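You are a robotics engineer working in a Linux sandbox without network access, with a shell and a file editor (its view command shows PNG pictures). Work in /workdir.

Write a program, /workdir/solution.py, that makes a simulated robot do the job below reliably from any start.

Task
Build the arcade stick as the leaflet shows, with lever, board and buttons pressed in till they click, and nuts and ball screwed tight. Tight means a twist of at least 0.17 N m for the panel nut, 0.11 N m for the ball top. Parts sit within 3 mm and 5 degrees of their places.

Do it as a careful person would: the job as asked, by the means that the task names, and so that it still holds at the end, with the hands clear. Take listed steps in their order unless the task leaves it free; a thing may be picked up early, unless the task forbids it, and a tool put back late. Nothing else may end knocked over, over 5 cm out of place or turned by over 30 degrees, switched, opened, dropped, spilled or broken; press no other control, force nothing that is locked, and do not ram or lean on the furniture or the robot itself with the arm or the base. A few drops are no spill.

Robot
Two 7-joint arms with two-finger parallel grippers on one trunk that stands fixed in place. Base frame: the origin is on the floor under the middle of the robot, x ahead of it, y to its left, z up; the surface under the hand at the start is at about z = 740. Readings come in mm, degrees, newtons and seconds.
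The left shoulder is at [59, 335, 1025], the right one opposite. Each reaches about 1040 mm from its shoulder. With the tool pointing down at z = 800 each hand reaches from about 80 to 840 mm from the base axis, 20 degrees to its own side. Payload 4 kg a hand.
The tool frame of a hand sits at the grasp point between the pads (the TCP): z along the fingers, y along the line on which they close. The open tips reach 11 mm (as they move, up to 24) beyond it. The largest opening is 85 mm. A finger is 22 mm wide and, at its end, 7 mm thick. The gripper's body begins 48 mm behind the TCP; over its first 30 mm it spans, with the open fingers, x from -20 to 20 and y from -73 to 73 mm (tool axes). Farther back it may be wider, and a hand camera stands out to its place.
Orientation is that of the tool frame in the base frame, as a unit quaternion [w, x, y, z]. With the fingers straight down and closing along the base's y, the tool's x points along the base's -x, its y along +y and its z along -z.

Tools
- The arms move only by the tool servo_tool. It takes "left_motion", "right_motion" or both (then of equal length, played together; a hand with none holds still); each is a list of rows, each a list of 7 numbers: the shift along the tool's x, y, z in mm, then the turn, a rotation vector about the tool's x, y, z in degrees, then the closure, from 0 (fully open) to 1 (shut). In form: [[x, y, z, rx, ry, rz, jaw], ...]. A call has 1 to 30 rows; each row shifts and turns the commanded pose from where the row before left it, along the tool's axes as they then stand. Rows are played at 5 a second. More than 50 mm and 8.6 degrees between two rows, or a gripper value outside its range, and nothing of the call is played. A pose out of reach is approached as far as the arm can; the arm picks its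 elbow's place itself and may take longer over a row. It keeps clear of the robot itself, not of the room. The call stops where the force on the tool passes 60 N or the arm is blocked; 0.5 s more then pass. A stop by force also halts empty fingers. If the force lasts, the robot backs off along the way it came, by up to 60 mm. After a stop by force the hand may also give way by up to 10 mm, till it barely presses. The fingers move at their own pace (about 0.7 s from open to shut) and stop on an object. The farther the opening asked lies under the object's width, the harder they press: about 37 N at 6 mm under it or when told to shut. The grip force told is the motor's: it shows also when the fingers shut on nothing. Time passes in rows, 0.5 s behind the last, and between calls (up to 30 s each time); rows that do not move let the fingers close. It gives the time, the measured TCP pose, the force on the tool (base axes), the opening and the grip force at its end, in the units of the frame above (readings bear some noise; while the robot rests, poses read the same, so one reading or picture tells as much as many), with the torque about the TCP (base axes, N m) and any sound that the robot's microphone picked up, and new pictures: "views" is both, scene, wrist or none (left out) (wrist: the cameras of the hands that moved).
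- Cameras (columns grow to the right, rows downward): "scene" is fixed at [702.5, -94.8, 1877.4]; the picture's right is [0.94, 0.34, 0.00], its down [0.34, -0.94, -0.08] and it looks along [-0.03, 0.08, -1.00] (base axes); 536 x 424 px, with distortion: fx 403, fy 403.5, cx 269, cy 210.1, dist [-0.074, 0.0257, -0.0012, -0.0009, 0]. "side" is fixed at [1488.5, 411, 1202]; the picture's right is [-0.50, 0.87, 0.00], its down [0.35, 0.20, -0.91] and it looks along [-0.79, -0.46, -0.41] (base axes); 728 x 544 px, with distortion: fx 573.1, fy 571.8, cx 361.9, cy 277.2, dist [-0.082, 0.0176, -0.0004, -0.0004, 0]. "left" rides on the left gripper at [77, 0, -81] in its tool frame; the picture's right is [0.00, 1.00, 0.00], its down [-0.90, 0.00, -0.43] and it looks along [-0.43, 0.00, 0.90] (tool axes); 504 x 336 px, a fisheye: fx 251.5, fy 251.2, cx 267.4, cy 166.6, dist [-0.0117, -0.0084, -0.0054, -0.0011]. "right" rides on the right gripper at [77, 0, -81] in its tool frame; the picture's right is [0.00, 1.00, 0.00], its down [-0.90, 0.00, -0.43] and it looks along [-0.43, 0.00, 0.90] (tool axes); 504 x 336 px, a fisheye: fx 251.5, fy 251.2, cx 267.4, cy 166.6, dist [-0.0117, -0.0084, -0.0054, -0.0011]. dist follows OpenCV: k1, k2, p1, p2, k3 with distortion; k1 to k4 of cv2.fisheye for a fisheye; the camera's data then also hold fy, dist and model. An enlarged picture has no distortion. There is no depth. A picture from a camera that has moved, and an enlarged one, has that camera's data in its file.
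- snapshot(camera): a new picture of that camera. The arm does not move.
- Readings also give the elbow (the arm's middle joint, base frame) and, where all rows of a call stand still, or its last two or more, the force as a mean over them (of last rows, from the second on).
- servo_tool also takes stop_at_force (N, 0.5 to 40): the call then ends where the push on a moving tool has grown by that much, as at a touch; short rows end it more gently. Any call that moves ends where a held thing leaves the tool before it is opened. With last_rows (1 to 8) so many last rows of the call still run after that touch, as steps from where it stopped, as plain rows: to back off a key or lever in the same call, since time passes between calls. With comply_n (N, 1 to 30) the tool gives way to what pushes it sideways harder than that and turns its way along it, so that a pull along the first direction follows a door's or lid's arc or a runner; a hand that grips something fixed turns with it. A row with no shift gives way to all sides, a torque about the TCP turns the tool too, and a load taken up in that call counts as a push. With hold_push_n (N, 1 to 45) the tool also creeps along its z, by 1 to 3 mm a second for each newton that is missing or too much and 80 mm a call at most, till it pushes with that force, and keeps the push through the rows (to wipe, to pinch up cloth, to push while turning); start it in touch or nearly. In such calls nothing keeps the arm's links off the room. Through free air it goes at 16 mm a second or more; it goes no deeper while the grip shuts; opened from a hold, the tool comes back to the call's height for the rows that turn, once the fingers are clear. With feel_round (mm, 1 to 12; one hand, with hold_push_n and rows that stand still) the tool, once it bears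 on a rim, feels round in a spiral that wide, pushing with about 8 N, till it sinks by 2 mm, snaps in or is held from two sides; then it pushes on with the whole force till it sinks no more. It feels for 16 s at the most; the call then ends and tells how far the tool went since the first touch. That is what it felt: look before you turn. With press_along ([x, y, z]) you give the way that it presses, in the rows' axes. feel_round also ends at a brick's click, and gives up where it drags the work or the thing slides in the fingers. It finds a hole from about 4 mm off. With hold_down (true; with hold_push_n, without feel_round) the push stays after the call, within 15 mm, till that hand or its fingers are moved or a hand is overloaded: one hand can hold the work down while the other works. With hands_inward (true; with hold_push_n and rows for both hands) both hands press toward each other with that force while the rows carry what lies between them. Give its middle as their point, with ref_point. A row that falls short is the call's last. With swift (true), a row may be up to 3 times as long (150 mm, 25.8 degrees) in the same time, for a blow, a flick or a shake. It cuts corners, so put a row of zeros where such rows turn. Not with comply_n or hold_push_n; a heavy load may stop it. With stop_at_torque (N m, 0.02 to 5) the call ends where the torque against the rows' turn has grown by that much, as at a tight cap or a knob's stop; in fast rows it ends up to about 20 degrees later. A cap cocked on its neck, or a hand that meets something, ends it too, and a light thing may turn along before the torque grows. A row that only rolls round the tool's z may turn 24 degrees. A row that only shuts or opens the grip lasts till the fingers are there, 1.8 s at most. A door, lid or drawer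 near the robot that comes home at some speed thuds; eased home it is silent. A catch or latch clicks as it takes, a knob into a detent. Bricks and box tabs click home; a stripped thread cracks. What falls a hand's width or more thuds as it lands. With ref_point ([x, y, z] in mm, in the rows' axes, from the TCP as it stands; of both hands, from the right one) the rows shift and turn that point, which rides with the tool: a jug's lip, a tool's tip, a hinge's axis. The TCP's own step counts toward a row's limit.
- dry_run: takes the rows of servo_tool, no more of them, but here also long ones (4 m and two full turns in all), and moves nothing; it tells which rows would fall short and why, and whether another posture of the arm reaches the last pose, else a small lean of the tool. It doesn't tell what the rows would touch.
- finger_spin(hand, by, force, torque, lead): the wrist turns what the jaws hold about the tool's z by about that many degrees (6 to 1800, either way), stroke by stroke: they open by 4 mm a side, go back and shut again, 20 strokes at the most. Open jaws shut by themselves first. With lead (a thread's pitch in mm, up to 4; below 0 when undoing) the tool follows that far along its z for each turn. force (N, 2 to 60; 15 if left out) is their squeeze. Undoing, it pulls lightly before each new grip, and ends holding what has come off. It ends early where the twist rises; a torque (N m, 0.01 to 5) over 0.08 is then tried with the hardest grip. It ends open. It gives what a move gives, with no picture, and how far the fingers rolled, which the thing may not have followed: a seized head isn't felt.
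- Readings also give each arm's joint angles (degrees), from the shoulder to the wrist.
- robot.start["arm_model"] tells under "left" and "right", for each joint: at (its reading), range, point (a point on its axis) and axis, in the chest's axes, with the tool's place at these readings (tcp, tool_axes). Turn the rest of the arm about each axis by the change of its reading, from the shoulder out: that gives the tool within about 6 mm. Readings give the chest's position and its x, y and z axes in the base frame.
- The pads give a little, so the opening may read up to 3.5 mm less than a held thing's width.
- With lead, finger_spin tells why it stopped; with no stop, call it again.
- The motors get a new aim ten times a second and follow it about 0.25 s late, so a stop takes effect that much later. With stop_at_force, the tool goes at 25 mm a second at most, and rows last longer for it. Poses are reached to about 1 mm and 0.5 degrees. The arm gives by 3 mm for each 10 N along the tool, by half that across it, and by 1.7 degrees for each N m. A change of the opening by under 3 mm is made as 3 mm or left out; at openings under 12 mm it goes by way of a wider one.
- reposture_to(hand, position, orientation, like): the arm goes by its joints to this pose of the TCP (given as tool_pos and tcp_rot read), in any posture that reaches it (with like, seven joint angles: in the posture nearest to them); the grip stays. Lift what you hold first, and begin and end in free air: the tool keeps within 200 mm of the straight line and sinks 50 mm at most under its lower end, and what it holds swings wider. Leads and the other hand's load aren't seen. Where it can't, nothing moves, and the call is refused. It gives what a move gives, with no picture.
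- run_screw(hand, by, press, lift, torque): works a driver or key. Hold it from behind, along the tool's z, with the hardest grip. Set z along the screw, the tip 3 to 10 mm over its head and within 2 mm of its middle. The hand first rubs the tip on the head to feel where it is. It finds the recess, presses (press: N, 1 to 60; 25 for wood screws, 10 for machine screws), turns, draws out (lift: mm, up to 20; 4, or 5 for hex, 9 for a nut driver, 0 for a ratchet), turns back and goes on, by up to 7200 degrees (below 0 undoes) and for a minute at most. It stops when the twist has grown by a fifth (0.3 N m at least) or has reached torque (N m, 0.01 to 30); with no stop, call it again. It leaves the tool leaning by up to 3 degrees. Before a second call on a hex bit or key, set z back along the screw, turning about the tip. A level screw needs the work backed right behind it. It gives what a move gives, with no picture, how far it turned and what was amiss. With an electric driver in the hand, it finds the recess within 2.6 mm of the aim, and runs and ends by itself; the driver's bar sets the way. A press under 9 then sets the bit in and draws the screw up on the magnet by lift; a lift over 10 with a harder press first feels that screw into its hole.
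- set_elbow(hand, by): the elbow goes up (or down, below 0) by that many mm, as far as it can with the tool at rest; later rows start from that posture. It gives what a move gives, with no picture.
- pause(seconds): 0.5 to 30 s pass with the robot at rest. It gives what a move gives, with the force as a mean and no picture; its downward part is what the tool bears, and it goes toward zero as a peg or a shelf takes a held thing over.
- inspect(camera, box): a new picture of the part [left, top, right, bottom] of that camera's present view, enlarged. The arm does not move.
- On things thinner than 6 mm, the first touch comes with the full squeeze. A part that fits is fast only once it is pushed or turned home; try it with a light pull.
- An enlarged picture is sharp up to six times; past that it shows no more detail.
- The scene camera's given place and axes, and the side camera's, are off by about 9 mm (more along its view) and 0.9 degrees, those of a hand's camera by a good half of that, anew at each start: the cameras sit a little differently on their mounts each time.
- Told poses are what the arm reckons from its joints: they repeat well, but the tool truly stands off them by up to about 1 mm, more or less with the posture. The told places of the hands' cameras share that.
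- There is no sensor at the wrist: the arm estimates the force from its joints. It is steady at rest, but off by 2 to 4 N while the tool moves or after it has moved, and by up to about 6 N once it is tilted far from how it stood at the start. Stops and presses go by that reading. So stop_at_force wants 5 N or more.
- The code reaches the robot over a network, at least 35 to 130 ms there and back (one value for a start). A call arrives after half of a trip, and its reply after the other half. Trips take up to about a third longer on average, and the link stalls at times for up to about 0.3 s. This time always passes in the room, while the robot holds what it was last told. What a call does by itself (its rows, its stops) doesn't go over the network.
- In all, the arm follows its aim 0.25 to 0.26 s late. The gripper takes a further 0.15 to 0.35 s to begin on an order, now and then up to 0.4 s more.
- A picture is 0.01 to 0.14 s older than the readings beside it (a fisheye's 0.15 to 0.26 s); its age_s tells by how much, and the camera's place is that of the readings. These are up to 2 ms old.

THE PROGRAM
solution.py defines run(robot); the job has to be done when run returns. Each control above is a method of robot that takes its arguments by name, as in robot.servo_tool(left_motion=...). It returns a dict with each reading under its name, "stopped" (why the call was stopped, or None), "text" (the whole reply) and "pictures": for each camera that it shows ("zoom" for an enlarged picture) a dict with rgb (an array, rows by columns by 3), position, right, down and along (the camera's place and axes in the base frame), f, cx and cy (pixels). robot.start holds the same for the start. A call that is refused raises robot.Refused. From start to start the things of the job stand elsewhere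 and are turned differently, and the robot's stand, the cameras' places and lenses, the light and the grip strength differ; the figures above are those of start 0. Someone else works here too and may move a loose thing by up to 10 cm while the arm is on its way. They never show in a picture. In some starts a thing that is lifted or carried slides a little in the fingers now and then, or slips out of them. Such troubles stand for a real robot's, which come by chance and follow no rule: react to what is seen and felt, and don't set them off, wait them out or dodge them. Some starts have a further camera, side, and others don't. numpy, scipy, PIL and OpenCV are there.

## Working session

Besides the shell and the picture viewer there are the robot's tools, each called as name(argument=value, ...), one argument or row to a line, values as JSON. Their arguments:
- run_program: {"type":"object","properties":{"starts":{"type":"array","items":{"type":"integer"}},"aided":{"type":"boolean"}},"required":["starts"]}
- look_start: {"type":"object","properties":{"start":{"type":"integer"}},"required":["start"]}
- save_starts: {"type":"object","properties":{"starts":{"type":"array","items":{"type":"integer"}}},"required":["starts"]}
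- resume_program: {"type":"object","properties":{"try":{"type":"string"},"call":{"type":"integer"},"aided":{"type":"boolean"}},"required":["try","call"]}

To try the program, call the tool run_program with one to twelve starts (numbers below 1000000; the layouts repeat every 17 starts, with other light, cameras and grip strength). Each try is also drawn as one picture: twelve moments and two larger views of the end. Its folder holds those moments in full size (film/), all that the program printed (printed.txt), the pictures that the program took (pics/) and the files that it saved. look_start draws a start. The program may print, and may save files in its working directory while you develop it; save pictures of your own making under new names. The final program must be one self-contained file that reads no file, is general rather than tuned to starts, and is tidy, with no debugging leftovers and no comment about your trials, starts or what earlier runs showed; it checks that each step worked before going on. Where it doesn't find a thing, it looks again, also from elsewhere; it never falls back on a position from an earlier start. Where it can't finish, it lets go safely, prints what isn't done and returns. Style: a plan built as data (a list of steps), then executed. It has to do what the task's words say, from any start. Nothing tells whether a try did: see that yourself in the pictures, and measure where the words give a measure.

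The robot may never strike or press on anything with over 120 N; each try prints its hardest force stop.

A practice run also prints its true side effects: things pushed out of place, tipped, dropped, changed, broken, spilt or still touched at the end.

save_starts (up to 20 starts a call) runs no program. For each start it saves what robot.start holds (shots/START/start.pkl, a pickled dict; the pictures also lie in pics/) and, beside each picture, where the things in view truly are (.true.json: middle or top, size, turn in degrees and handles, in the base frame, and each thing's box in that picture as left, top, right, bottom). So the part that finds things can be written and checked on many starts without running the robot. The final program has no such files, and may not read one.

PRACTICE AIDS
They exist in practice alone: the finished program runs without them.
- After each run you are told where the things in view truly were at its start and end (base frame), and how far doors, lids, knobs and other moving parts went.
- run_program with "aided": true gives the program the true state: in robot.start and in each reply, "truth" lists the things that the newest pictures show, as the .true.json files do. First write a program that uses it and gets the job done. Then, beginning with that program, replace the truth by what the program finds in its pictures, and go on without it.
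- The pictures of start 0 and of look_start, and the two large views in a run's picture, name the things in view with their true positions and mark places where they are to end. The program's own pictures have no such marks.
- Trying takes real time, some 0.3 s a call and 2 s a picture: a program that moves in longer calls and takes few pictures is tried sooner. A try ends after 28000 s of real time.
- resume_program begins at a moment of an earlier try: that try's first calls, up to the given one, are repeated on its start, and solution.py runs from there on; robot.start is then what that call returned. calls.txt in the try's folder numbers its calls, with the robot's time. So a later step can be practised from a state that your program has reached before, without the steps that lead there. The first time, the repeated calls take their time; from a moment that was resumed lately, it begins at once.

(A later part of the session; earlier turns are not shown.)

```bash
cd /workdir && cat src/c_shot.py src/d_solid.py
```

```text
# ---------------------------------------------------------------- pictures

# Brightness and two colour differences; these weigh more, so that shadows count for less than things.
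TONES = np.array([[12, 12, 12], [60, -60, 0], [30, 30, -60]], np.float32)


class Shot:
    """A picture with its lens and the camera's pose in the base frame."""

    def __init__(self, picture, fix=np.eye(4)):
        self.rgb = np.asarray(picture["rgb"], np.float32)
        u, _, vt = np.linalg.svd(np.column_stack([picture["right"], picture["down"], picture["along"]]))
        self.told = frame(u @ vt, picture["position"])
        self.pose = self.told @ fix
        self.f = np.array([picture["f"], picture.get("fy", picture["f"])], float)
        self.centre = np.array([picture["cx"], picture["cy"]], float)
        self.dist = picture.get("dist")
        self.fisheye = picture.get("model") == "fisheye"
        self.size = np.array(self.rgb.shape[1::-1])
        self.hidden = np.zeros(self.rgb.shape[:2], np.uint8)
        self.smooth = cv2.GaussianBlur(self.rgb, (0, 0), 0.7)
        self.tone = cv2.transform(np.log(self.smooth + 30), TONES)
        self.fields, self.blockers = {}, []

    @property
    def eye(self):
        return self.pose[:3, 3]

    def bend(self, xy):
        if self.dist is None:
            return xy
        k, r2 = self.dist, (xy * xy).sum(-1, keepdims=True) + 1e-12
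        if self.fisheye:
            t = np.arctan(np.sqrt(r2))
            s = np.minimum(t * t, 1.4)
            return xy * t * (1 + s * (k[0] + s * (k[1] + s * (k[2] + s * k[3])))) / np.sqrt(r2)
        r2 = np.minimum(r2, 1.5)
        p = np.array([k[3], k[2]])
        return xy * (1 + r2 * (k[0] + r2 * (k[1] + r2 * k[4])) + 2 * (xy @ p)[..., None]) + r2 * p

    def project(self, P):
        d = (np.asarray(P, float) - self.eye) @ self.pose[:3, :3]
        return self.bend(d[..., :2] / np.maximum(d[..., 2:], 1e-3)) * self.f + self.centre

    def rays(self, uv):
        seen = (np.asarray(uv, float) - self.centre) / self.f
        xy = seen + 1e-9
        for _ in range(40 if self.dist is not None else 0):
            xy = xy + seen - self.bend(xy)
        return unit(np.concatenate([xy, np.ones_like(xy[..., :1])], -1) @ self.pose[:3, :3].T)

    def on_plane(self, uv, z):
        d = self.rays(uv)
        return self.eye + d * (z - self.eye[2]) / d[..., 2:]

    def shows(self, uv, margin=2):
        inside = ((uv >= margin) & (uv < self.size - 1 - margin)).all(-1)
        at = np.clip(uv, 0, self.size - 1).astype(int)
        return inside & (self.hidden[at[..., 1], at[..., 0]] == 0)

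    def colours(self, uv, image=None):
        image = self.rgb if image is None else image
        grid = np.asarray(uv, np.float32)
        grid = grid if grid.ndim == 3 else grid.reshape(-1, 1, 2)
        out = cv2.remap(image, grid, None, cv2.INTER_LINEAR, borderMode=cv2.BORDER_REPLICATE)
        return out.reshape(np.shape(uv)[:-1] + image.shape[2:])

    def hide(self, mask):
        self.hidden = self.hidden | mask
        for key, field in self.fields.items():
            if key != "tints":
                field[1:-1, 1:-1][mask > 0] = 0

    def scale(self, P):
        """Pixels per millimetre at P."""
        across = unit(np.cross(P - self.eye, self.pose[:3, 1]))
        return float(np.linalg.norm(self.project(P + across) - self.project(P)))


def reduced(picture, k):
    """An enlarged picture, scaled down by k."""
    rgb = cv2.resize(np.asarray(picture["rgb"]), None, fx=k, fy=k, interpolation=cv2.INTER_AREA)
    return dict(picture, rgb=rgb, f=k * picture["f"], fy=k * picture.get("fy", picture["f"]),
                cx=k * (picture["cx"] + 0.5) - 0.5, cy=k * (picture["cy"] + 0.5) - 0.5)


def top_view(whole, tiles, low, high, plane):
    """A picture and its enlarged tiles, redrawn as seen straight down with 1 mm a pixel on the plane."""
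    eye = whole.eye
    xs, ys = np.meshgrid(np.arange(low[0], high[0]), np.arange(high[1], low[1], -1))
    P = np.dstack([xs, ys, np.full(xs.shape, plane)]).astype(np.float32)
    uv = whole.project(P)
    rgb, seen = whole.colours(uv), whole.shows(uv)
    plain = rgb.copy()
    for tile in tiles:
        uv = tile.project(P)
        inside = tile.shows(uv, 4) & seen
        if inside.sum() > 500:
            sharp = tile.colours(uv)[inside]
            rgb[inside] = sharp * np.median((plain[inside][::7] + 1) / (sharp[::7] + 1), axis=0)
    view = Shot({"rgb": rgb, "position": eye, "right": X, "down": -Y, "along": -Z, "f": eye[2] - plane,
                 "cx": eye[0] - low[0], "cy": high[1] - eye[1]})
    view.hidden = (~seen).astype(np.uint8)
    return view


def ramp(value, off, on):
    return np.clip((value - off) / (on - off), 0, 1)


def tints(shot):
    """Per pixel, how much it looks like each of the kit's colours, as against the table round it."""
    if "tints" not in shot.fields:
        image = np.clip(shot.smooth, 1, 255)
        hue, sat, value = cv2.split(cv2.cvtColor(image / 255, cv2.COLOR_RGB2HSV))
        woody = (shot.hidden == 0) & (sat > 0.3) & (value > 0.15) & (hue > 14) & (hue < 40)
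        wood = np.median(hue[woody]) if woody.sum() > 500 else 28.0
        small = cv2.resize(image, None, fx=0.125, fy=0.125, interpolation=cv2.INTER_AREA).astype(np.uint8)
        ground = cv2.resize(cv2.medianBlur(small, 15), tuple(shot.size.tolist())) + 1.0
        hue = wrap(hue - wood)
        out = {"red": ramp(hue, -10, -15) * ramp(hue, -65, -50) * ramp(sat, 0.25, 0.4),
               "yellow": ramp(hue, 7, 12) * ramp(hue, 45, 35) * ramp(sat, 0.15, 0.3),
               "green": ramp(np.abs(hue - 100), 60, 45) * ramp(sat, 0.12, 0.25),
               "blue": ramp(np.abs(wrap(hue + 170)), 40, 25) * ramp(sat, 0.12, 0.25)}
        out = {name: tint * ramp(value, 0.05, 0.1) for name, tint in out.items()}
        neutral = np.maximum(ramp(sat, 0.42, 0.28), ramp(value, 0.16, 0.1))
        out["white"] = ramp(image[..., 2] / ground[..., 2], 1.08, 1.25) * neutral
        out["black"] = ramp(image[..., 0] / ground[..., 0], 0.85, 0.7) * neutral
        out["brass"] = np.maximum(out["yellow"], out["white"])
        out["grey"] = neutral
        shot.fields["tints"] = {name: (tint * (shot.hidden == 0)).astype(np.float32) for name, tint in out.items()}
    return shot.fields["tints"]


# ---------------------------------------------------------------- shapes and how they are matched to pictures

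class Solid:
    """Upright cylinders (x, y, r, z0, z1), boxes (low, high), a sphere, and rings and patches drawn on them."""

    def __init__(self, cylinders=(), boxes=(), sphere=None, rings=(), patches=()):
        self.cylinders = np.array(cylinders, float).reshape(-1, 5)
        self.boxes = np.array(boxes, float).reshape(-1, 2, 3)
        self.sphere, self.rings, self.patches = sphere, list(rings), list(patches)
        self.cloud = self.lines(4.0)[0] if sphere is None else sphere * unit(
            np.array([[math.cos(2.4 * i), math.sin(2.4 * i), math.tan(math.asin(i / 100 - 0.995))] for i in range(200)]))
        self.middle = (self.cloud.min(0) + self.cloud.max(0)) / 2
        self.radius = np.linalg.norm(self.cloud - self.middle, axis=1).max()

    @staticmethod
    def ring(centre, r, step, u=X, v=Y):
        a = np.linspace(0, 2 * np.pi, max(12, int(2 * np.pi * r / step)), endpoint=False)[:, None]
        return centre + r * (np.cos(a) * u + np.sin(a) * v), np.cos(a) * v - np.sin(a) * u

    @staticmethod
    def segment(a, b, step):
        n = max(2, int(np.linalg.norm(b - a) / step))
        return a + (b - a) * (np.arange(n)[:, None] + 0.5) / n, np.tile(unit(b - a), (n, 1))

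    def trace(self, rings, boxes, step):
        out = [(np.zeros((0, 3)), np.zeros((0, 3)))] + [self.ring((x, y, z), r, step) for x, y, r, z in rings]
        for box in np.array(boxes, float):
            for axis in np.flatnonzero(box[1] - box[0] > 0):
                starts = {(box[i, 0], box[j, 1], box[k, 2]) for i, j, k in np.ndindex(2, 2, 2) if (i, j, k)[axis] == 0}
                out += [self.segment(np.array(a), a + np.eye(3)[axis] * (box[1] - box[0]), step) for a in sorted(starts)]
        return tuple(map(np.vstack, zip(*out)))

    @functools.cache
    def lines(self, step):
        """Points and directions along the edges of its cylinders and boxes."""
        return self.trace([(x, y, r, z) for x, y, r, *ends in self.cylinders for z in ends], self.boxes, step)

    @functools.cache
    def drawn(self, step):
        return self.trace(self.rings, self.patches, step)

    def distance(self, P):
        """How far each point is from the solid; below 0 inside."""
        out = np.linalg.norm(P, axis=1) - self.sphere if self.sphere else np.full(len(P), np.inf)
        excess = [np.maximum(low - P, P - high) for low, high in self.boxes]
        excess += [np.c_[np.hypot(P[:, 0] - x, P[:, 1] - y) - r, np.maximum(z0 - P[:, 2], P[:, 2] - z1)]
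                   for x, y, r, z0, z1 in self.cylinders]
        for e in excess:
            out = np.minimum(out, np.linalg.norm(np.maximum(e, 0), axis=1) + np.minimum(e.max(1), 0))
        return out

    def hides(self, P, eye, grow=-0.12):
        """Whether the solid lies between the eye and each point."""
        d = eye - P + 1e-7
        blocked = np.zeros(len(P), bool)
        for low, high in self.boxes:
            a, b = (low - grow - P) / d, (high + grow - P) / d
            blocked |= np.maximum(np.minimum(a, b).max(1), 0) < np.minimum(np.maximum(a, b).min(1), 1)
        for x, y, r, z0, z1 in self.cylinders:
            q, dd = P[:, :2] - (x, y), (d[:, :2] ** 2).sum(1)
            mid = -(q * d[:, :2]).sum(1) / dd
            half = np.sqrt(np.maximum(mid ** 2 - ((q * q).sum(1) - (r + grow) ** 2) / dd, 0))
            a, b = (z0 - grow - P[:, 2]) / d[:, 2], (z1 + grow - P[:, 2]) / d[:, 2]
            blocked |= np.maximum(np.maximum(mid - half, np.minimum(a, b)), 0) < np.minimum(mid + half, np.maximum(a, b))
        if self.sphere:
            along = np.clip(-(P * d).sum(1) / (d * d).sum(1), 0, 1)[:, None]
            blocked |= np.linalg.norm(P + along * d, axis=1) < self.sphere + grow
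        return blocked

    def edges(self, eye, step):
        """The edges seen from the eye, in the solid's own frame: points, directions, and weights that favour its rim."""
        out = [self.drawn(step), self.lines(step)]
        for x, y, r, z0, z1 in self.cylinders:
            to_eye = eye - (x, y, eye[2])
            far = np.linalg.norm(to_eye)
            if far > 1.2 * r and z1 - z0 > 2.5:
                for sign in (1, -1):
                    foot = r * heading(bearing(to_eye) + sign * math.degrees(math.acos(r / far))) + (x, y, 0)
                    out.append(self.segment(foot + z0 * Z, foot + z1 * Z, step))
        if self.sphere:
            k, u = self.sphere / np.linalg.norm(eye), unit(np.cross(eye, (0.3, 0.9, 0.01)))
            out.append(self.ring(eye * k * k, self.sphere * math.sqrt(1 - k * k), step, u, np.cross(unit(eye), u)))
        P, D = map(np.vstack, zip(*out))
        seen = ~self.hides(P, eye)
        P, D, drawn = P[seen], D[seen], (np.arange(len(P)) < len(self.drawn(step)[0]))[seen]
        side, behind = 0.5 * unit(np.cross(D, eye - P)), P + 2 * self.radius * unit(P - eye)
        inner = self.hides(np.vstack([behind + side, behind - side]), eye).reshape(2, -1).all(0)
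        return P, D, np.where(inner & ~drawn, 0.3, 1.0)


def outline(shot, solid, T, step=None):
    """Where a solid's visible edges fall in a picture: points in space, pixels, normals and weights."""
    if step is None:
        step = max(3.0 / shot.scale(apply(T, solid.middle)), solid.radius / 40)
        step = 2.0 ** round(math.log2(step))
    P, D, weight = solid.edges(apply(inverse(T), shot.eye), step)
    P, D = apply(T, P), D @ T[:3, :3].T
    uv = shot.project(P)
    along = shot.project(P + 0.2 * D) - uv
    size = np.linalg.norm(along, axis=1)
    keep = size > 0.25 * (np.percentile(size, 80) if len(size) else 0)
    for blocker, place in shot.blockers:
        back = inverse(place)
        keep &= ~blocker.hides(apply(back, P), apply(back, shot.eye), 0.8)
    return P[keep], uv[keep], unit(along[keep])[:, ::-1] * (1, -1), weight[keep]


def silhouette(shot, solid, T, grow=0.0):
    mask = np.zeros(shot.hidden.shape, np.uint8)
    hull = cv2.convexHull(np.clip(shot.project(apply(T, solid.cloud)), -3000, 3000).round().astype(np.int32))
    cv2.fillConvexPoly(mask, hull, 1)
    width = int(round(2 * abs(grow) * shot.scale(apply(T, solid.middle))))
    if width:
        cv2.polylines(mask, [hull], True, int(grow > 0), min(width, 200))
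    return mask


def doubled(normal):
    return np.c_[normal[:, 0] ** 2 - normal[:, 1] ** 2, 2 * normal[:, 0] * normal[:, 1]]


def edge_field(shot, blur):
    """Per pixel, with a blank border: how clearly an edge runs there, as a vector at twice its normal's angle."""
    if blur not in shot.fields:
        image = cv2.GaussianBlur(shot.tone, (0, 0), math.sqrt(blur ** 2 - 0.5))
        gx, gy = (cv2.Sobel(image, cv2.CV_32F, *k, scale=0.125) for k in ((1, 0), (0, 1)))
        xx, yy, xy = (cv2.transform(a * b, np.ones((1, 3))) for a, b in ((gx, gx), (gy, gy), (gx, gy)))
        field = np.dstack([xx - yy, 2 * xy]) * ((shot.hidden == 0) / (xx + yy + np.float32(1.2 / blur ** 1.4)))[..., None]
        shot.fields[blur] = np.pad(field, ((1, 1), (1, 1), (0, 0)))
    return shot.fields[blur]


def search(shot, solid, poses, reach, slide=(X, Y)):
    """Tries each pose slid by up to reach mm; gives (score, pose) pairs, the best first."""
    found = []
    for T in poses:
        middle = apply(T, solid.middle)
        _, uv, normal, weight = outline(shot, solid, T)
        if len(uv) < 8:
            continue
        keep = np.linspace(0, len(uv) - 1, min(len(uv), 200)).astype(int)
        uv, wanted = uv[keep], doubled(normal[keep]) * weight[keep, None] / weight[keep].sum()
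        span = int(reach * shot.scale(middle)) + 1
        soft = 1.0 if span < 16 else 2.0 if span < 40 else 4.0
        stride = max(int(soft), span // 80)
        offsets = np.arange(-(span // stride), span // stride + 1) * stride
        field = edge_field(shot, soft)
        cols = np.clip(uv[:, :1].round().astype(int) + offsets, -1, shot.size[0]) + 1
        rows = np.clip(uv[:, 1:].round().astype(int) + offsets, -1, shot.size[1]) + 1
        patch = field.reshape(-1, 2).take(rows[:, :, None] * field.shape[1] + cols[:, None, :], axis=0)
        score = (patch.reshape(len(uv), -1, 2) @ np.float32(wanted)[..., None]).sum(0).reshape(len(offsets), -1)
        score[np.hypot(offsets[:, None], offsets) > span] = -1
        i, j = np.unravel_index(score.argmax(), score.shape)
        ray = shot.rays(shot.project(middle) + (offsets[j], offsets[i]))
        up = np.cross(*slide)
        found.append((float(score[i, j]), shifted(T, shot.eye + ray * ((middle - shot.eye) @ up) / (ray @ up) - middle)))
    return sorted(found, key=lambda pair: -pair[0])


def agreement(shot, solid, T):
    """How well the picture's edges run along the solid's visible outline: 0 by chance, 1 at best."""
    _, uv, normal, weight = outline(shot, solid, T)
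    shown = shot.shows(uv)
    if shown.sum() < max(10, 0.25 * len(uv)):
        return 0.0
    field = shot.colours(uv[shown] + 1, edge_field(shot, 1.0))
    return float(np.average((field * doubled(normal[shown])).sum(1), weights=weight[shown]))


def edge_offsets(shot, uv, normal, span):
    """For each outline point, the distance along its normal to the nearest clear edge, and its strength."""
    s = np.arange(-span - 1.5, span + 1.6, 0.5)
    across = normal[:, None, ::-1] * (1, -1)
    line = uv[:, None] + s[:, None] * normal[:, None]
    profile = sum(shot.colours(line + k * across, shot.tone) for k in (-1.2, 0, 1.2)) / 3
    slope = np.linalg.norm(profile[:, 2:] - profile[:, :-2], axis=2)
    before, here, after, s = slope[:, :-2], slope[:, 1:-1], slope[:, 2:], s[2:-2]
    merit = np.where((here >= before) & (here > after), here / (here + 3) * np.exp(-0.5 * (s / span) ** 2), 0)
    rows, k = np.arange(len(uv)), merit.argmax(1)
    a, b, c = before[rows, k], here[rows, k], after[rows, k]
    offset = s[k] + 0.25 * (a - c) / np.minimum(a - 2 * b + c, -1e-6)
    usable = (merit[rows, k] > 0) & shot.shows(line[:, 0]) & shot.shows(line[:, -1])
    return np.where(usable, offset, 0), usable * b * b / (b * b + 2.0)


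def refine(shots, solid, T, freedom, axes=np.eye(3), pivot=None, spans=(4, 3, 2, 2, 1.5)):
    """Fits a pose to the edges in the pictures.

    freedom: how far it may plausibly shift (mm) and turn (degrees) along the given axes.
    """
    start, centre = T, apply(T, solid.middle) if pivot is None else pivot
    freedom, total = np.asarray(freedom, float), np.zeros(6)

    def moved(p):
        return shifted(turned(start, axes @ p[3:], centre), axes @ p[:3])

    for span in spans:
        rows, offsets, weights = [], [], []
        for shot in shots:
            P, uv, normal, _ = outline(shot, solid, T)
            if not len(P):
                continue
            offset, weight = edge_offsets(shot, uv, normal, span)
            shifts = [axes[:, k] for k in range(3)] + [np.radians(np.cross(axes[:, k], P - centre)) for k in range(3)]
            rows.append(np.column_stack([((shot.project(P + 0.1 * d) - uv) * normal).sum(1) * 10 for d in shifts]))
            offsets.append(offset)
            weights.append(weight)
        if not rows:
            return T
        J, offset, weight = np.vstack(rows) * freedom, np.concatenate(offsets), np.concatenate(weights)
        step, prior = np.zeros(6), total / np.maximum(freedom, 1e-9)
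        for width in span * np.array([0.8, 0.5, 0.35, 0.3, 0.3]):
            w = weight / (1 + ((offset - J @ step) / width) ** 2) ** 2
            step = np.linalg.solve(J.T @ (w[:, None] * J) + 3 * np.eye(6), J.T @ (w * offset) - 3 * prior)
        total = total + step * freedom
        T = moved(total)
    return T
```

```bash
cd /workdir && cat src/e_parts.py src/f_hand.py
```

```text
# ---------------------------------------------------------------- the kit, in mm; origins lie under the middle

TABLE = 740.0
RIM, DECK = 52.0, 56.0
LEVER_AT, BOARD_AT = (-82, -24), (-70, 42)
STUDS = [(-115, 58), (115, 58)]
BUTTON_HOLES = {"red": [(-20, -57), (-20, -17)], "yellow": [(19, -44), (19, -4)],
                "green": [(58, -44), (58, -4)], "blue": [(97, -51), (97, -11)]}
BIG_HOLES = [hole for column in BUTTON_HOLES.values() for hole in column]
SMALL_HOLES = [(19, 56), (58, 56)]
EASEL_LEAN = 29.7


# The fingers close along closing (None: any way across the thing's axis) with their tips bite past the point.
Grip = collections.namedtuple("Grip", "point closing width bite")


class Kind:
    """A kind of thing.

    rests: how it can lie, as its frame over a point of the table. period: the turn after which it is the same.
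    grips: the first one is for fitting it. pinches: rough grips, only for setting it elsewhere.
    """

    def __init__(self, solid, grips=(), pinches=(), period=0, lying=None, inverted=None, height=0.0, usual="upright"):
        self.solid, self.grips, self.pinches, self.period, self.usual = solid, list(grips), list(pinches), period, usual
        self.rests = {"upright": frame(p=Z * height)}
        for name, tilt in (("lying", lying), ("inverted", inverted)):
            if tilt:
                R = rot(Y * tilt)
                low = (solid.cloud @ R.T)[:, 2].min()
                self.rests[name] = frame(R, -(R @ solid.middle) * (1, 1, 0) - low * Z)


def box(x, y, z0, z1, at=(0, 0)):
    return (at[0] - x, at[1] - y, z0), (at[0] + x, at[1] + y, z1)


def slants(point, u, v, bite):
    """Grips at a slant on the rectangle that u and v span round the point."""
    ways = [math.cos(a) * unit(u) + math.sin(a) * unit(v) for a in np.radians(range(15, 180, 15))]
    return [Grip(point, way, abs(way @ u) + abs(way @ v), bite) for way in ways]


def button(r, flange, plunger, usual):
    solid = Solid([(0, 0, r, 2.7, 27), (0, 0, flange, 27, 29.7), (0, 0, plunger, 30.7, 34), (0, 0, r - 2, 0, 2.6)])
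    return Kind(solid, [Grip((0, 0, 28.3), None, 2 * flange, 5)], slants((0, 0, 17), 2 * flange * Y, 33 * Z, 8), lying=85, inverted=180, usual=usual)


CASE = Kind(Solid(
    [(x, y, r, 10, top) for x, y in STUDS for r, top in ((8, RIM), (3, 65))]
    + [(BOARD_AT[0] + x, BOARD_AT[1], r, 10, top) for x in (-24, 24) for r, top in ((5, 15), (2, 20))],
    [box(130, 1.5, 0, RIM, (0, y)) for y in (-83.5, 83.5)] + [box(1.5, 85, 0, RIM, (x, 0)) for x in (-128.5, 128.5)]
    + [box(130, 85, 0, 10)]), period=360)
CASE_MARKS = Solid(CASE.solid.cylinders, [
    box(*size, 10, 16.5, np.add(LEVER_AT, np.multiply(at, (i, j))))
    for i in (-1, 1) for j in (-1, 1) for size, at in (((6, 1.5), (23.5, 28)), ((1.5, 6), (28, 23.5)))])
PANEL = Kind(Solid(
    boxes=[box(130, 85, 0, 4)],
    rings=[(x, y, r, 4) for holes, r in ((BIG_HOLES, 15), (SMALL_HOLES, 12), ([LEVER_AT], 8), (STUDS, 3.3))
           for x, y in holes]), period=360, height=12.0)
LEVER = Kind(
    Solid([(0, 0, 10, 32.5, 35), (0, 0, 3.9, 35, 79.5), (0, 0, 3, 79.5, 87)], [box(26, 26, 0, 30), box(26, 26, 30, 32.5)],
          patches=[box(13.2, 0, 8.7, 22.5, (0, s)) for s in (-26, 26)] + [box(0, 13.2, 8.7, 22.5, (s, 0)) for s in (-26, 26)]),
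    [Grip((0, 0, 29), Y, 52, 6.5), Grip((0, 0, 18), Y, 52, 8)],
    slants((-4, 0, 16), 52 * Y, 32.5 * Z, 9) + [Grip((-17, 0, 16), Z, 32.5, 3), Grip((0, 0, 52), Y, 7.8, 7)],
    period=90, lying=90, usual="lying")
BOARD = Kind(
    Solid(boxes=[box(30, 17, 0, 1.6)] + [box(17, 4.5, 1.6, 13, (0, y)) for y in (-12.5, 12.5)],
          rings=[(x, 0, 2.4, 1.6) for x in (-24, 24)], patches=[box(5, 5, 3, 3)]),
    [Grip((0, 0, 8), Y, 34, 4.5)], slants((0, 0, 8), 34 * Y, 34 * X, 4.5), period=180)
BUTTON, SMALL = button(14.85, 17, 12.7, "upright"), button(11.85, 14, 9.7, "lying")
NUT = Kind(Solid([(0, 0, 12.8, 0, 10)], rings=[(0, 0, 3.3, 10)]), [Grip((0, 0, 6), None, 25.6, 2.5)])
SLEEVE = Kind(Solid([(0, 0, 7, 0, 40.6)], rings=[(0, 0, 4.3, 40.6)]), [Grip((0, 0, 28), None, 14, 5)], lying=90)
COVER = Kind(Solid([(0, 0, 19, 0, 1.6), (0, 0, 9.6, 1.6, 11.4)], rings=[(0, 0, 7.2, 11.4)]), [Grip((0, 0, 7), None, 19.2, 3.5)])
BALL = Kind(Solid(sphere=17.5), [Grip((0, 0, 0), None, 35, 8)], height=17.3)
LEAFLET = Kind(Solid(boxes=[((-210, -3, 0), (210, 0, 305))]), period=360)
LEAFLET.rests["upright"] = frame(rot(X * EASEL_LEAN), Z)
EASEL_FOOT = Solid(boxes=[((-210, -180, 0), (210, -10, 12)), ((-180, -165, 0), (180, -95, 160))])


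class Thing:
    def __init__(self, name, kind, colour=None, pose=None):
        self.name, self.kind, self.colour, self.pose = name, kind, colour, pose
        self.seat = None

    @property
    def middle(self):
        return apply(self.pose, self.kind.solid.middle)

    @property
    def rest(self):
        up = self.pose[2, 2]
        return "upright" if up > 0.7 else "inverted" if up < -0.7 else "lying"

    def bodies(self, pose=None):
        """The solids that it stands in the way with."""
        pose = self.pose if pose is None else pose
        foot = [(EASEL_FOOT, pose @ inverse(LEAFLET.rests["upright"]))] if self.kind is LEAFLET else []
        return [(self.kind.solid, pose)] + foot


def kit():
    things = [Thing("leaflet", LEAFLET, "grey"), Thing("case", CASE, "grey"), Thing("lever", LEVER, "white"),
              Thing("board", BOARD, "green"), Thing("panel", PANEL, "grey"), Thing("sleeve", SLEEVE, "red"),
              Thing("dust cover", COVER, "black"), Thing("ball", BALL, "red")]
    for _ in range(2):
        things += [Thing("nut", NUT, "brass"), Thing("small button", SMALL, "white")]
        things += [Thing(colour + " button", BUTTON, colour) for colour in BUTTON_HOLES]
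    return things


def clearance(bodies, centres, radii):
    """For each row of spheres, the least room between them and the bodies, counted up to 40 mm."""
    P, r = centres.reshape(-1, 3), np.broadcast_to(radii, centres.shape[:-1]).ravel()
    room = np.full(len(P), 40.0)
    for solid, T in bodies:
        corners = apply(T, solid.cloud)
        low, high = corners.min(0) - 40, corners.max(0) + 40
        near = np.flatnonzero(P[:, 2] - r < high[2])
        for axis in (0, 1):
            near = near[(P[near, axis] + r[near] > low[axis]) & (P[near, axis] - r[near] < high[axis])]
        if len(near):
            room[near] = np.minimum(room[near], solid.distance(apply(inverse(T), P[near])) - r[near])
    return room.reshape(centres.shape[:-1]).min(-1)


# ---------------------------------------------------------------- the hands

SPAN = (262.0, 726.0)
STAND = 125.0


class Trouble(Exception):
    """A step didn't go as it should."""


def tip(opening):
    """How far the fingertips reach beyond the TCP."""
    return math.sqrt(57 ** 2 - (opening / 2 - 5.5) ** 2) - 32.8


def hand_spheres(opening):
    """The gripper and its camera as spheres (x, y, z, r) in the tool frame."""
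    h, t = opening / 2, tip(opening)
    half = [(x, h + 1, t - 1, 1) for x in (-10, 10)] + [(x, h + 6, t - 1, 1) for x in (-10, 10)]
    half += [(x, h + 3.5, t - z, 3.5) for x in (-7.5, 0, 7.5) for z in (3.5, 11, 19, 27, 34)]
    half += [(x, h + 9, t - z, 4) for x in (-4, 4) for z in (10, 19, 28)]
    half += [(x, h + y, t - 48, 11) for x in (-7, 7) for y in (7, 17)]
    half += [(x, 44 + opening / 5.3, -70, 13) for x in (-6, 6)]
    half += [(0, 22, -68, 20), (-41, 10, -84, 16), (52, 25, -131, 23)]
    rest = [(0, 0, -68, 20), (80, 0, -87, 25), (50, 0, -100, 22), (0, 0, -100, 41), (0, 0, -130, 43)]
    rest += [(0, 0, z, 48) for z in (-165, -205, -245, -280)]
    return np.array(half + [(x, -y, z, r) for x, y, z, r in half] + rest, float)


def gripper(opening):
    """What the fingers hide from the hand's camera."""
    h, t = opening / 2, tip(opening)
    side = [((-11, h, t - 38), (11, h + 7.5, t)), ((-8, h, t - 38), (8, h + 13, t - 8)), ((-19.5, h - 2, t - 62), (19.5, h + 30, t - 38))]
    other = [((a[0], -b[1], a[2]), (b[0], -a[1], b[2])) for a, b in side]
    return Solid(boxes=side + other + [((-20, -60, -100), (20, 60, -48))])


def placed(poses, spheres):
    return np.einsum("...ij,nj->...ni", poses[..., :3, :3], spheres[:, :3]) + poses[..., None, :3, 3]


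class Way:
    """Tool poses that follow each other, the first in free air; note says what they are for."""

    def __init__(self, poses, cost=0.0, note=None, hand=None, posture=None):
        self.poses, self.cost, self.note, self.hand, self.posture = poses, cost, note, hand, posture


class Hand:
    def __init__(self, robot, name, readings):
        self.robot, self.name, self.readings = robot, name, readings
        chest = frame(np.array(readings["chest axes"], float).T, readings["chest position"])
        self.arm = Kinematics(readings["arm_model"][name], chest)
        self.opening = min(85.0, self.width)
        self.load = self.hold = None
        self.lens = readings["pictures"][name]
        self.mount = inverse(self.pose) @ Shot(self.lens).told
        self.fix = np.eye(4)
        self.aim, self.parked = self.pose, False

    # readings

    def read(self, key):
        return self.readings[f"{self.name}_{key}"]

    @property
    def pose(self):
        w, x, y, z = self.read("tcp_rot")
        return frame(Rotation.from_quat([x, y, z, w]).as_matrix(), self.read("tool_pos"))

    @property
    def joints(self):
        return np.array(self.read("joint angles"), float)

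    @property
    def force(self):
        return np.array(self.read("ft_force"), float)

    @property
    def width(self):
        return float(self.read("width"))

    # what it can do

    def spheres(self, opening=None, load=None):
        """The hand's spheres with those of a load, given as (thing, its pose in the tool frame)."""
        own = hand_spheres(self.opening if opening is None else opening)
        if load is None:
            return own
        cloud = apply(load[1], load[0].kind.solid.cloud)
        cloud = cloud[np.linspace(0, len(cloud) - 1, min(len(cloud), 70)).astype(int)]
        return np.vstack([own, np.c_[cloud, np.zeros(len(cloud))]])

    def arm_room(self, points, bodies):
        s = np.linspace(0.1, 1, 10)[:, None]
        links = np.concatenate([points[:, None, a] + s * (points[:, None, b] - points[:, None, a]) for a, b in ((1, 3), (3, 5))], 1)
        radii = np.r_[[54] * 9, 64, [50] * 9, 58]
        return np.minimum(clearance(bodies, links, radii), (links[..., 2] - radii).min(1) - TABLE)

    def feasible(self, ways, bodies, opening, roll=0):
        """Yields the ways that the arm can follow clear of the bodies, about the cheapest first."""
        ways = [w for w in ways if all(SPAN[0] < s < SPAN[1] for s in self.arm.span(np.array(w.poses)))]
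        if not ways:
            return
        spheres, goals = hand_spheres(opening), np.array([w.poses for w in ways])
        spheres = np.vstack([spheres @ flat(0, 0, 0, a) for a in np.linspace(-roll, roll, 1 + 2 * math.ceil(roll / 30))])
        centres, radii = placed(goals, spheres), spheres[:, 3]
        free = ((centres[..., 2] - radii).min((1, 2)) > TABLE + 0.5) & ((centres[..., 0] - radii).min((1, 2)) > STAND)
        room = np.full(len(ways), -1.0)
        room[free] = clearance(bodies, centres[free], radii).min(1)
        stretch = np.maximum(self.arm.span(goals).max(1) - 670, 0)
        cost = np.array([w.cost for w in ways]) + 12 / (1 + np.maximum(room, 0)) + stretch / 20
        order = [i for i in np.argsort(cost, kind="stable") if room[i] > 0]
        for first in range(0, len(order), 16):
            batch = np.array(order[first:first + 16])
            index, Q = self.arm.postures(goals[batch, -1])
            index, extra = batch[index], np.zeros(len(Q))
            for k in reversed(range(goals.shape[1])):
                if not len(Q):
                    break
                Q, good = self.arm.solve(goals[index, k], Q)
                points, slack = self.arm.chain(Q)[1], self.arm.slack(Q)
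                room = self.arm_room(points, bodies)
                extra = np.maximum(extra, 20 / (3 + np.maximum(room, 0)) + 20 / np.maximum(slack, 1))
                good &= (room > 0) & (slack > 5) & (np.abs(Q[:, 6]) < 170 - roll)
                index, Q, extra = index[good], Q[good], extra[good]
            total = cost[index] + extra + np.abs(Q[:, 2]) / 60 + np.abs(Q - self.joints).max(1) / 90
            ranked = np.argsort(total)
            for i in ranked[np.sort(np.unique(index[ranked], return_index=True)[1])]:
                yield Way(ways[index[i]].poses, total[i], ways[index[i]].note, self, Q[i])

    def route(self, goal, bodies):
        """Postures that lead to the goal clear of the bodies, lifting the arm at the shoulder where it must."""
        spheres = self.spheres(load=self.load and (self.load, self.hold))

        def room(Q):
            T, points, _ = self.arm.chain(Q)
            centres, radii = placed(T, spheres), spheres[:, 3]
            return np.min([clearance(bodies, centres, radii), (centres[..., 2] - radii).min(1) - TABLE,
                           self.arm_room(points, bodies) + 10], 0)

        def leg(a, b):
            return room(np.linspace(a, b, 2 + int(np.abs(b - a).max() / 2.5)))

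        need = min(15.0, room([self.joints, goal]).min() - 1.5)
        lifts = (0, 5, 10, 18, 30, 45, 60)
        for up, down in sorted(((a, b) for a in lifts for b in lifts), key=lambda pair: sum(pair) + 4 * np.count_nonzero(pair)):
            stops = [self.joints, self.joints - up * np.eye(7)[1], goal - down * np.eye(7)[1], goal]
            if all(leg(stops[i], stops[i + 1]).min() >= need for i in (1, 0, 2)):
                return stops
        raise Trouble(f"the {self.name} arm finds no free way")

    # moving

    def call(self, control, **arguments):
        reply = getattr(self.robot, control)(**arguments)
        self.readings.update({key: value for key, value in reply.items() if key != "pictures"})
        return reply

    def travel(self, posture, pose, bodies):
        """Goes by the joints to a posture, whose tool pose is given."""
        stops, self.parked = self.route(posture, bodies), False
        vias = []
        for a, b in zip(stops, stops[1:]):
            pieces = math.ceil(np.abs(b - a)[:6].max() / 55)
            vias += [a + (b - a) * (i + 1) / pieces for i in range(pieces)]
        vias = vias[:-1] + [posture]
        for q in vias:
            T = pose if q is posture else self.arm.chain(q)[0][0]
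            x, y, z, w = Rotation.from_matrix(T[:3, :3]).as_quat().tolist()
            reply = self.call("reposture_to", hand=self.name, position=T[:3, 3].tolist(), orientation=[w, x, y, z],
                              like=q.tolist())
            self.aim = self.pose if reply["stopped"] else T
            if reply["stopped"]:
                raise Trouble(f"the {self.name} arm stopped on its way: {reply['stopped']}")

    def play(self, poses, still=0, **options):
        """Goes through the poses, a row each, and stays for some rows more."""
        jaw = 1 - self.opening / 85
        steps = [inverse(a) @ b for a, b in zip([self.aim] + poses, poses)]
        rows = [[*S[:3, 3].tolist(), *rotvec(S).tolist(), jaw] for S in steps] + [[0.0] * 6 + [jaw]] * still
        for first in range(0, len(rows), 30):
            reply = self.call("servo_tool", **{self.name + "_motion": rows[first:first + 30]}, **options)
            if reply["stopped"]:
                break
        self.aim = self.pose if reply["stopped"] or "hold_push_n" in options else ([self.aim] + poses)[-1]
        return reply

    def move(self, goal, pace=20.0, still=0, **options):
        """A straight move of pace mm a row."""
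        shift, turn = gap(self.aim, goal)
        return self.play(glide(self.aim, goal, max(1, math.ceil(max(shift, 3.5 * turn) / pace))), still, **options)

    def roll(self, by, bodies):
        """Turns the last joint alone."""
        self.travel(self.joints + by * np.eye(7)[6], self.aim @ flat(0, 0, 0, by * self.arm.roll_sense), bodies)

    def open_to(self, opening):
        self.opening = float(np.clip(opening, 0, 85))
        return self.play([], 1)

    def look(self, P=None, half=60.0):
        """A picture from the hand's camera: the whole view, or what lies within half mm of P, enlarged."""
        self.play([], 1)
        if P is None:
            shot = Shot(self.call("snapshot", camera=self.name)["pictures"][self.name], self.fix)
        else:
            whole = Shot(self.lens)
            whole.pose = self.pose @ self.mount @ self.fix
            r = np.clip(half * whole.scale(P), 30, whole.size.min() / 2 - 1)
            uv = np.clip(whole.project(P), r, whole.size - r - 1)
            picture = self.call("inspect", camera=self.name, box=np.r_[uv - r, uv + r].round().astype(int).tolist())
            shot = Shot(picture["pictures"]["zoom"], self.fix)
            shot = Shot(reduced(picture["pictures"]["zoom"], min(1.0, 3.0 / shot.scale(P))), self.fix)
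        shot.blockers = [(gripper(self.width), self.pose)] + (self.load.bodies(self.pose @ self.hold) if self.load else [])
        return shot
```

```bash
cd /workdir && cat src/g_sight.py src/h_bench.py
```

```text
# ---------------------------------------------------------------- finding things

SURE = 0.24
CAP = np.array([0.0, 0.0, 27.0])


def colour_share(shot, thing, T):
    """How much of its silhouette has the thing's colour, and how little of what is just round it."""
    solid, tint = thing.kind.solid, tints(shot)[thing.colour]
    hull = cv2.convexHull(shot.project(apply(T, solid.cloud)).astype(np.float32))[:, 0]
    middle = shot.project(apply(T, solid.middle))
    inside = (middle + (hull - middle) * np.array([0.35, 0.55, 0.7, 0.85])[:, None, None]).reshape(-1, 2)
    around = hull + unit(hull - middle) * 5 * shot.scale(apply(T, solid.middle))
    share = min(1.0, shot.colours(inside, tint).mean() / (0.5 if thing.kind in (BUTTON, BALL, SMALL, NUT) else 0.25))
    return float(share * (1 - shot.colours(around, tint).mean() * (thing.colour in BUTTON_HOLES)))


def resting(kind, rest, spot, step=None):
    """The poses of a kind that rests so with its middle over a spot."""
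    period = 360 if rest == "lying" else kind.period
    step = step or np.clip(600 / kind.solid.radius, 6, 20)
    lie = kind.rests[rest]
    lie = shifted(lie, -apply(lie, kind.solid.middle) * (1, 1, 0))
    return [flat(*spot, yaw) @ lie for yaw in np.linspace(0, period, max(1, math.ceil(period / step)), endpoint=False)]


def fit_resting(shot, solid, poses, reach, turns=True, tries=3):
    """The best of the poses, slid and turned on the surface that they rest on: (agreement, pose)."""
    best = 0.0, poses[0]
    for _, T in search(shot, solid, poses, reach)[:tries]:
        step = min(4.0, 200 / solid.radius)
        for near in (15.0, 4.0) if reach > 30 else (4.0,):
            options = [turned(T, Z * step * k, apply(T, solid.middle)) for k in (range(-2, 3) if turns else [0])]
            T = (search(shot, solid, options, near) or [(0, T)])[0][1]
        T = refine([shot], solid, T, [4, 4, 0, 0, 0, 4 * turns])
        best = max(best, (agreement(shot, solid, T), T), key=lambda pair: pair[0])
    return best


def case_facing(shot, T):
    """The case's outline is the same after half a turn; its studs, pegs and brackets are not."""
    options = [T, T @ flat(0, 0, 0, 180)]
    return max(options, key=lambda T: sum(score for score, _ in search(shot, CASE_MARKS, [T], 4)))


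def round_spots(view, inner, outer, count):
    """Pixels of a top view that edges run round at about these radii."""
    dx, dy = np.meshgrid(*[np.arange(-outer, outer + 1.0)] * 2)
    r2 = np.maximum(dx * dx + dy * dy, 1)
    ring = (r2 >= inner ** 2) * (r2 <= outer ** 2) / r2 ** 1.5
    field = edge_field(view, 1.0)[1:-1, 1:-1]
    heat = sum(cv2.filter2D(field[..., k], -1, np.float32(ring * lobes), borderType=cv2.BORDER_CONSTANT)
               for k, lobes in enumerate((dx * dx - dy * dy, 2 * dx * dy)))
    heat = cv2.GaussianBlur(heat, (0, 0), 2.0) * (view.hidden == 0)
    spots = []
    while len(spots) < count:
        v, u = np.unravel_index(heat.argmax(), heat.shape)
        spots.append(np.array([u, v], float))
        cv2.circle(heat, (int(u), int(v)), outer + 4, -1, -1)
    return spots


def sightings(view, thing, spots, floor):
    """How well the thing fits at each of the spots that have its colour: (score, pose) pairs."""
    kind, out = thing.kind, []
    patch = np.dstack(np.meshgrid(*[np.linspace(-0.5, 0.5, 9) * kind.solid.radius] * 2))
    for uv in spots:
        if view.colours(uv + patch, tints(view)[thing.colour]).mean() > (0.03 if kind is SLEEVE else 0.15):
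            for rest, lie in kind.rests.items():
                height = apply(lie, kind.solid.middle)[2]
                poses = resting(kind, rest, view.on_plane(uv, floor + height) - height * Z)
                score, T = fit_resting(view, kind.solid, poses, 0.65 * kind.solid.radius, len(poses) > 1)
                out.append((score * colour_share(view, thing, T) * (1 if rest == kind.usual else 0.8), T))
    return out


def large_sighting(view, thing):
    kind = thing.kind
    if kind is LEAFLET:
        poses = [flat(x, y, TABLE, yaw) @ kind.rests["upright"]
                 for x in range(450, 900, 100) for y in range(-400, 100, 100) for yaw in range(-21, 22, 7)]
        poses = [T for _, T in search(view, kind.solid, poses, 70)[:20]]
        return fit_resting(view, kind.solid, poses, 39)
    poses = [T for _, T in search(view, kind.solid, resting(kind, "upright", (750, 50, TABLE)), 480)[:10]]
    score, T = fit_resting(view, kind.solid, poses, 39)
    return score, case_facing(view, T) if kind is CASE else T


def identify(view, things, floor=TABLE):
    """Gives each thing the best place in a top view that no other has a better claim to: {thing: pose}."""
    found = {}

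    def claim(thing, score, T):
        if score > SURE and thing not in found and view.shows(view.project(apply(T, thing.kind.solid.middle))):
            found[thing] = T
            view.hide(silhouette(view, thing.kind.solid, T, 3.0))

    for thing in [t for kind in (LEAFLET, PANEL, CASE) for t in things if t.kind is kind]:
        claim(thing, *large_sighting(view, thing))
    for kinds, inner, outer, count in (((LEVER, BOARD), 14, 32, 30), ((BUTTON, BALL, SMALL, NUT, COVER, SLEEVE), 5, 19, 34)):
        group, seen = [t for t in things if t.kind in kinds], {}
        spots = round_spots(view, inner, outer, count) if group else []
        for thing in group:
            if thing.name not in seen:
                seen[thing.name] = sightings(view, thing, spots, floor)
        for score, T, thing in sorted(((*pair, t) for t in group for pair in seen[t.name]), key=lambda c: -c[0]):
            claim(thing, score, T)
    return found


def adjust_camera(observations, marks, looseness, spread):
    """Finds how a camera sits off its told pose, from (shot, mark's index, pixel) observations of level marks.

    looseness: by how many mm the marks may be off; spread: the same for the camera, in mm and degrees.
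    Gives the camera's correction, the marks, and by how much each observation misses.
    """
    def model(x):
        return frame(rot(x[3:6] * spread[3:]), x[:3] * spread[:3]), marks + looseness * x[6:].reshape(-1, 2) @ [X, Y]

    def misses(x):
        fix, P = model(x)
        for shot, _, _ in observations:
            shot.pose = shot.told @ fix
        return np.array([(shot.project(P[i]) - uv) / (0.6 if shot.fisheye else 0.35) for shot, i, uv in observations])

    x, weights = np.zeros(6 + 2 * len(marks)), np.ones((len(observations), 1))
    for width in (12, 6, 3, 2, 2):
        x = least_squares(lambda x: np.r_[x, (misses(x) * weights).ravel()], x, max_nfev=4).x
        miss = np.linalg.norm(misses(x), axis=1)
        weights = 1 / np.sqrt(1 + (miss[:, None] / width) ** 2)
    return *model(x), miss


def mark_sightings(shots, marks, places, reach):
    """Where the pictures show the caps of standing buttons that are expected at these places."""
    out = []
    for shot in shots:
        for i, (thing, P) in enumerate(zip(marks, places)):
            ray = unit(P - shot.eye)
            if shot.shows(shot.project(P), 20) and min(-ray[2], ray @ shot.pose[:3, 2]) > 0.7:
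                _, T = fit_resting(shot, BUTTON.solid, [frame(p=P - CAP)], reach, False)
                T = refine([shot], BUTTON.solid, T, [4, 4, 4, 0, 0, 0])
                if agreement(shot, BUTTON.solid, T) * colour_share(shot, thing, T) > 0.4:
                    out.append((shot, i, shot.project(apply(T, CAP))))
    return out


# ---------------------------------------------------------------- what lies where

HOVER = 70.0
WRIST_SPREAD, SCENE_SPREAD = np.array([3, 3, 5, 0.4, 0.4, 0.4]), np.array([6, 6, 10, 0.7, 0.7, 0.7])
UNSEEN = [(Solid(boxes=[((250, -650, TABLE), (1200, 300, 1010))]), np.eye(4))]


class Bench:
    """The two hands, the things on the table, and the cameras that tell where these are."""

    def __init__(self, robot):
        self.robot, readings = robot, dict(robot.start)
        self.hands = [Hand(robot, name, readings) for name in ("left", "right")]
        self.things = kit()
        self.leaflet, self.case = self.things[:2]
        self.scene_fix, self.overview, self.table = np.eye(4), None, None

    def bodies(self, *but):
        """What stands in the way."""
        if self.leaflet.pose is None:
            return UNSEEN
        but += tuple(hand.load for hand in self.hands)
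        return [body for thing in self.things if thing.pose is not None and thing not in but for body in thing.bodies()]

    # getting about

    def park(self, hand):
        """Puts a hand aside, out of the other's way and of the scene camera's sight."""
        if not hand.parked:
            side = 1 if hand.name == "left" else -1
            way = next(hand.feasible([Way([tool_pose((270, side * 630, 1110), side * 55)])], [], 85))
            hand.travel(way.posture, way.poses[0], self.bodies())
            hand.parked = True

    def go(self, way):
        """Takes a way's hand to where the way begins."""
        for other in self.hands:
            if other is not way.hand:
                self.park(other)
        way.hand.travel(way.posture, way.poses[0], self.bodies())

    # the scene camera

    def photograph(self):
        for hand in self.hands:
            self.park(hand)
        whole = self.robot.snapshot(camera="scene")["pictures"]["scene"]
        size = np.array(whole["rgb"].shape[1::-1])
        tile = size // 3 + 6
        corners = [(size - tile) * ij // 2 for ij in np.ndindex(3, 3)]
        self.overview = [whole] + [self.robot.inspect(camera="scene", box=np.r_[c, c + tile].tolist())["pictures"]["zoom"]
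                                   for c in corners]

    def table_view(self):
        """The last overview as seen straight down, with what is out of the arms' reach hidden."""
        whole, *tiles = [Shot(picture, self.scene_fix) for picture in self.overview]
        view = top_view(whole, tiles, (170, -700), (1250, 620), TABLE)
        P = view.on_plane(np.dstack(np.meshgrid(*map(np.arange, view.size))), TABLE)
        reach = np.min([np.hypot(*(P - hand.arm.shoulder)[..., :2].T).T for hand in self.hands], 0)
        view.hide(((reach > 1120) | (P[..., 0] < 190)).astype(np.uint8))
        return view

    def survey(self):
        for thing, T in identify(self.table_view(), self.things).items():
            thing.pose = T

    # the cameras' true places

    def calibrate(self, hand):
        """Finds how the hand's camera sits, by looking at standing buttons from all round. Gives where these are."""
        marks = [t for t in self.things if t.kind is BUTTON and t.pose is not None and t.rest == "upright"]
        P = np.array([apply(t.pose, CAP) for t in marks])
        crowd = np.exp(-(np.linalg.norm(P[:, None] - P, axis=2) / 150) ** 2).sum(1)
        ways = [Way([tool_pose(p + Z * height, yaw) for height in (125, 34)], 6 * (t.colour == "yellow") - 2 * crowd[i], i)
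                for i, (t, p) in enumerate(zip(marks, P)) for yaw in range(0, 360, 45)]
        way = next(hand.feasible(ways, self.bodies(), 85, roll=125))
        self.go(way)
        hand.open_to(85)
        shots = []
        for by in (-120, 120, 120):
            hand.roll(by, self.bodies())
            shots.append(hand.look())
        hand.fix, P, _ = adjust_camera(mark_sightings(shots, marks, P, 50), P, 25.0, WRIST_SPREAD)
        for height, rolls in ((125, (0, -120, -120)), (34, (0, 120, 120))):
            hand.move(frame(hand.aim[:3, :3], P[way.note] + Z * height))
            for by in rolls:
                if by:
                    hand.roll(by, self.bodies())
                shots.append(hand.look(P[way.note], 35))
        hand.move(backed(hand.aim, 90))
        for reach in (12, 4, 3):
            seen = mark_sightings(shots, marks, P, reach)
            hand.fix, P, misses = adjust_camera(seen, P, 25.0, WRIST_SPREAD)
        count = np.bincount([i for (_, i, _), miss in zip(seen, misses) if miss < 4], minlength=len(marks))
        return [(thing, p) for thing, p, n in zip(marks, P, count) if n > 1]

    def get_bearings(self):
        """Finds all things and how the three cameras sit."""
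        for hand in self.hands:
            hand.move(shifted(hand.aim, Z * max(0, 1070 - hand.pose[2, 3])), 30)
        self.photograph()
        self.survey()
        marks = [mark for hand in self.hands for mark in self.calibrate(hand)]
        scene = Shot(self.overview[0])
        seen = [(scene, i, scene.project(apply(thing.pose, CAP))) for i, (thing, _) in enumerate(marks)]
        self.scene_fix = adjust_camera(seen, np.array([p for _, p in marks]), 0.1, SCENE_SPREAD)[0]
        self.survey()
        feet = [apply(T, solid.cloud) for solid, T in self.bodies(self.leaflet)]
        self.table = cv2.convexHull(np.float32(np.vstack(feet)[:, :2]))

    # the hands' cameras

    def locate(self, hand, thing, reach=25.0):
        """Measures a loose thing from where the hand stands. Tells whether it is there."""
        solid = thing.kind.solid
        shot = hand.look(thing.middle, solid.radius + reach + 8) if solid.radius < 70 else hand.look()
        if thing.rest == "lying" and thing.kind is not LEVER:
            turns = range(0, 360, 12)
        else:
            turns = [0] if thing.rest != "lying" and not thing.kind.period else (-12, -6, 0, 6, 12)
        poses = [turned(thing.pose, Z * a, thing.middle) for a in turns]
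        score, T = fit_resting(shot, solid, poses, reach, len(poses) > 1, 5)
        score *= colour_share(shot, thing, T)
        trace("locate", thing.name, score, apply(T, solid.middle) - thing.middle, gap(T, thing.pose)[1], shot=shot, items=[(solid, T)])
        if score > SURE:
            thing.pose = T
        return score > SURE

    def check_load(self, hand):
        """Measures how the held thing sits between the fingers."""
        solid, T = hand.load.kind.solid, hand.pose @ hand.hold
        shot = hand.look(apply(T, solid.middle), solid.radius + 14)
        shot.blockers = shot.blockers[:1]
        axes, grip = hand.pose[:3, :3], apply(hand.pose, Z * 15)
        poses = [turned(T, axes[:, 1] * a, grip) for a in (0, -8, 8, -16, 16)]
        found = search(shot, solid, poses, 8, (axes[:, 1], axes[:, 2]))
        fits = [refine([shot], solid, start, [1, 0.5, 4, 1, 5, 1], axes, grip) for start in [T] + [T for _, T in found[:2]]]
        scores = [agreement(shot, solid, T) for T in fits]
        T = fits[int(np.argmax(np.add(scores, [0.05, 0, 0][:len(scores)])))]
        hold = inverse(hand.pose) @ T
        trace("load", hand.load.name, np.array(scores), apply(hold, solid.middle) - apply(hand.hold, solid.middle), rotvec(hold @ inverse(hand.hold)), shot=shot, items=[(solid, T)])
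        return hold
```

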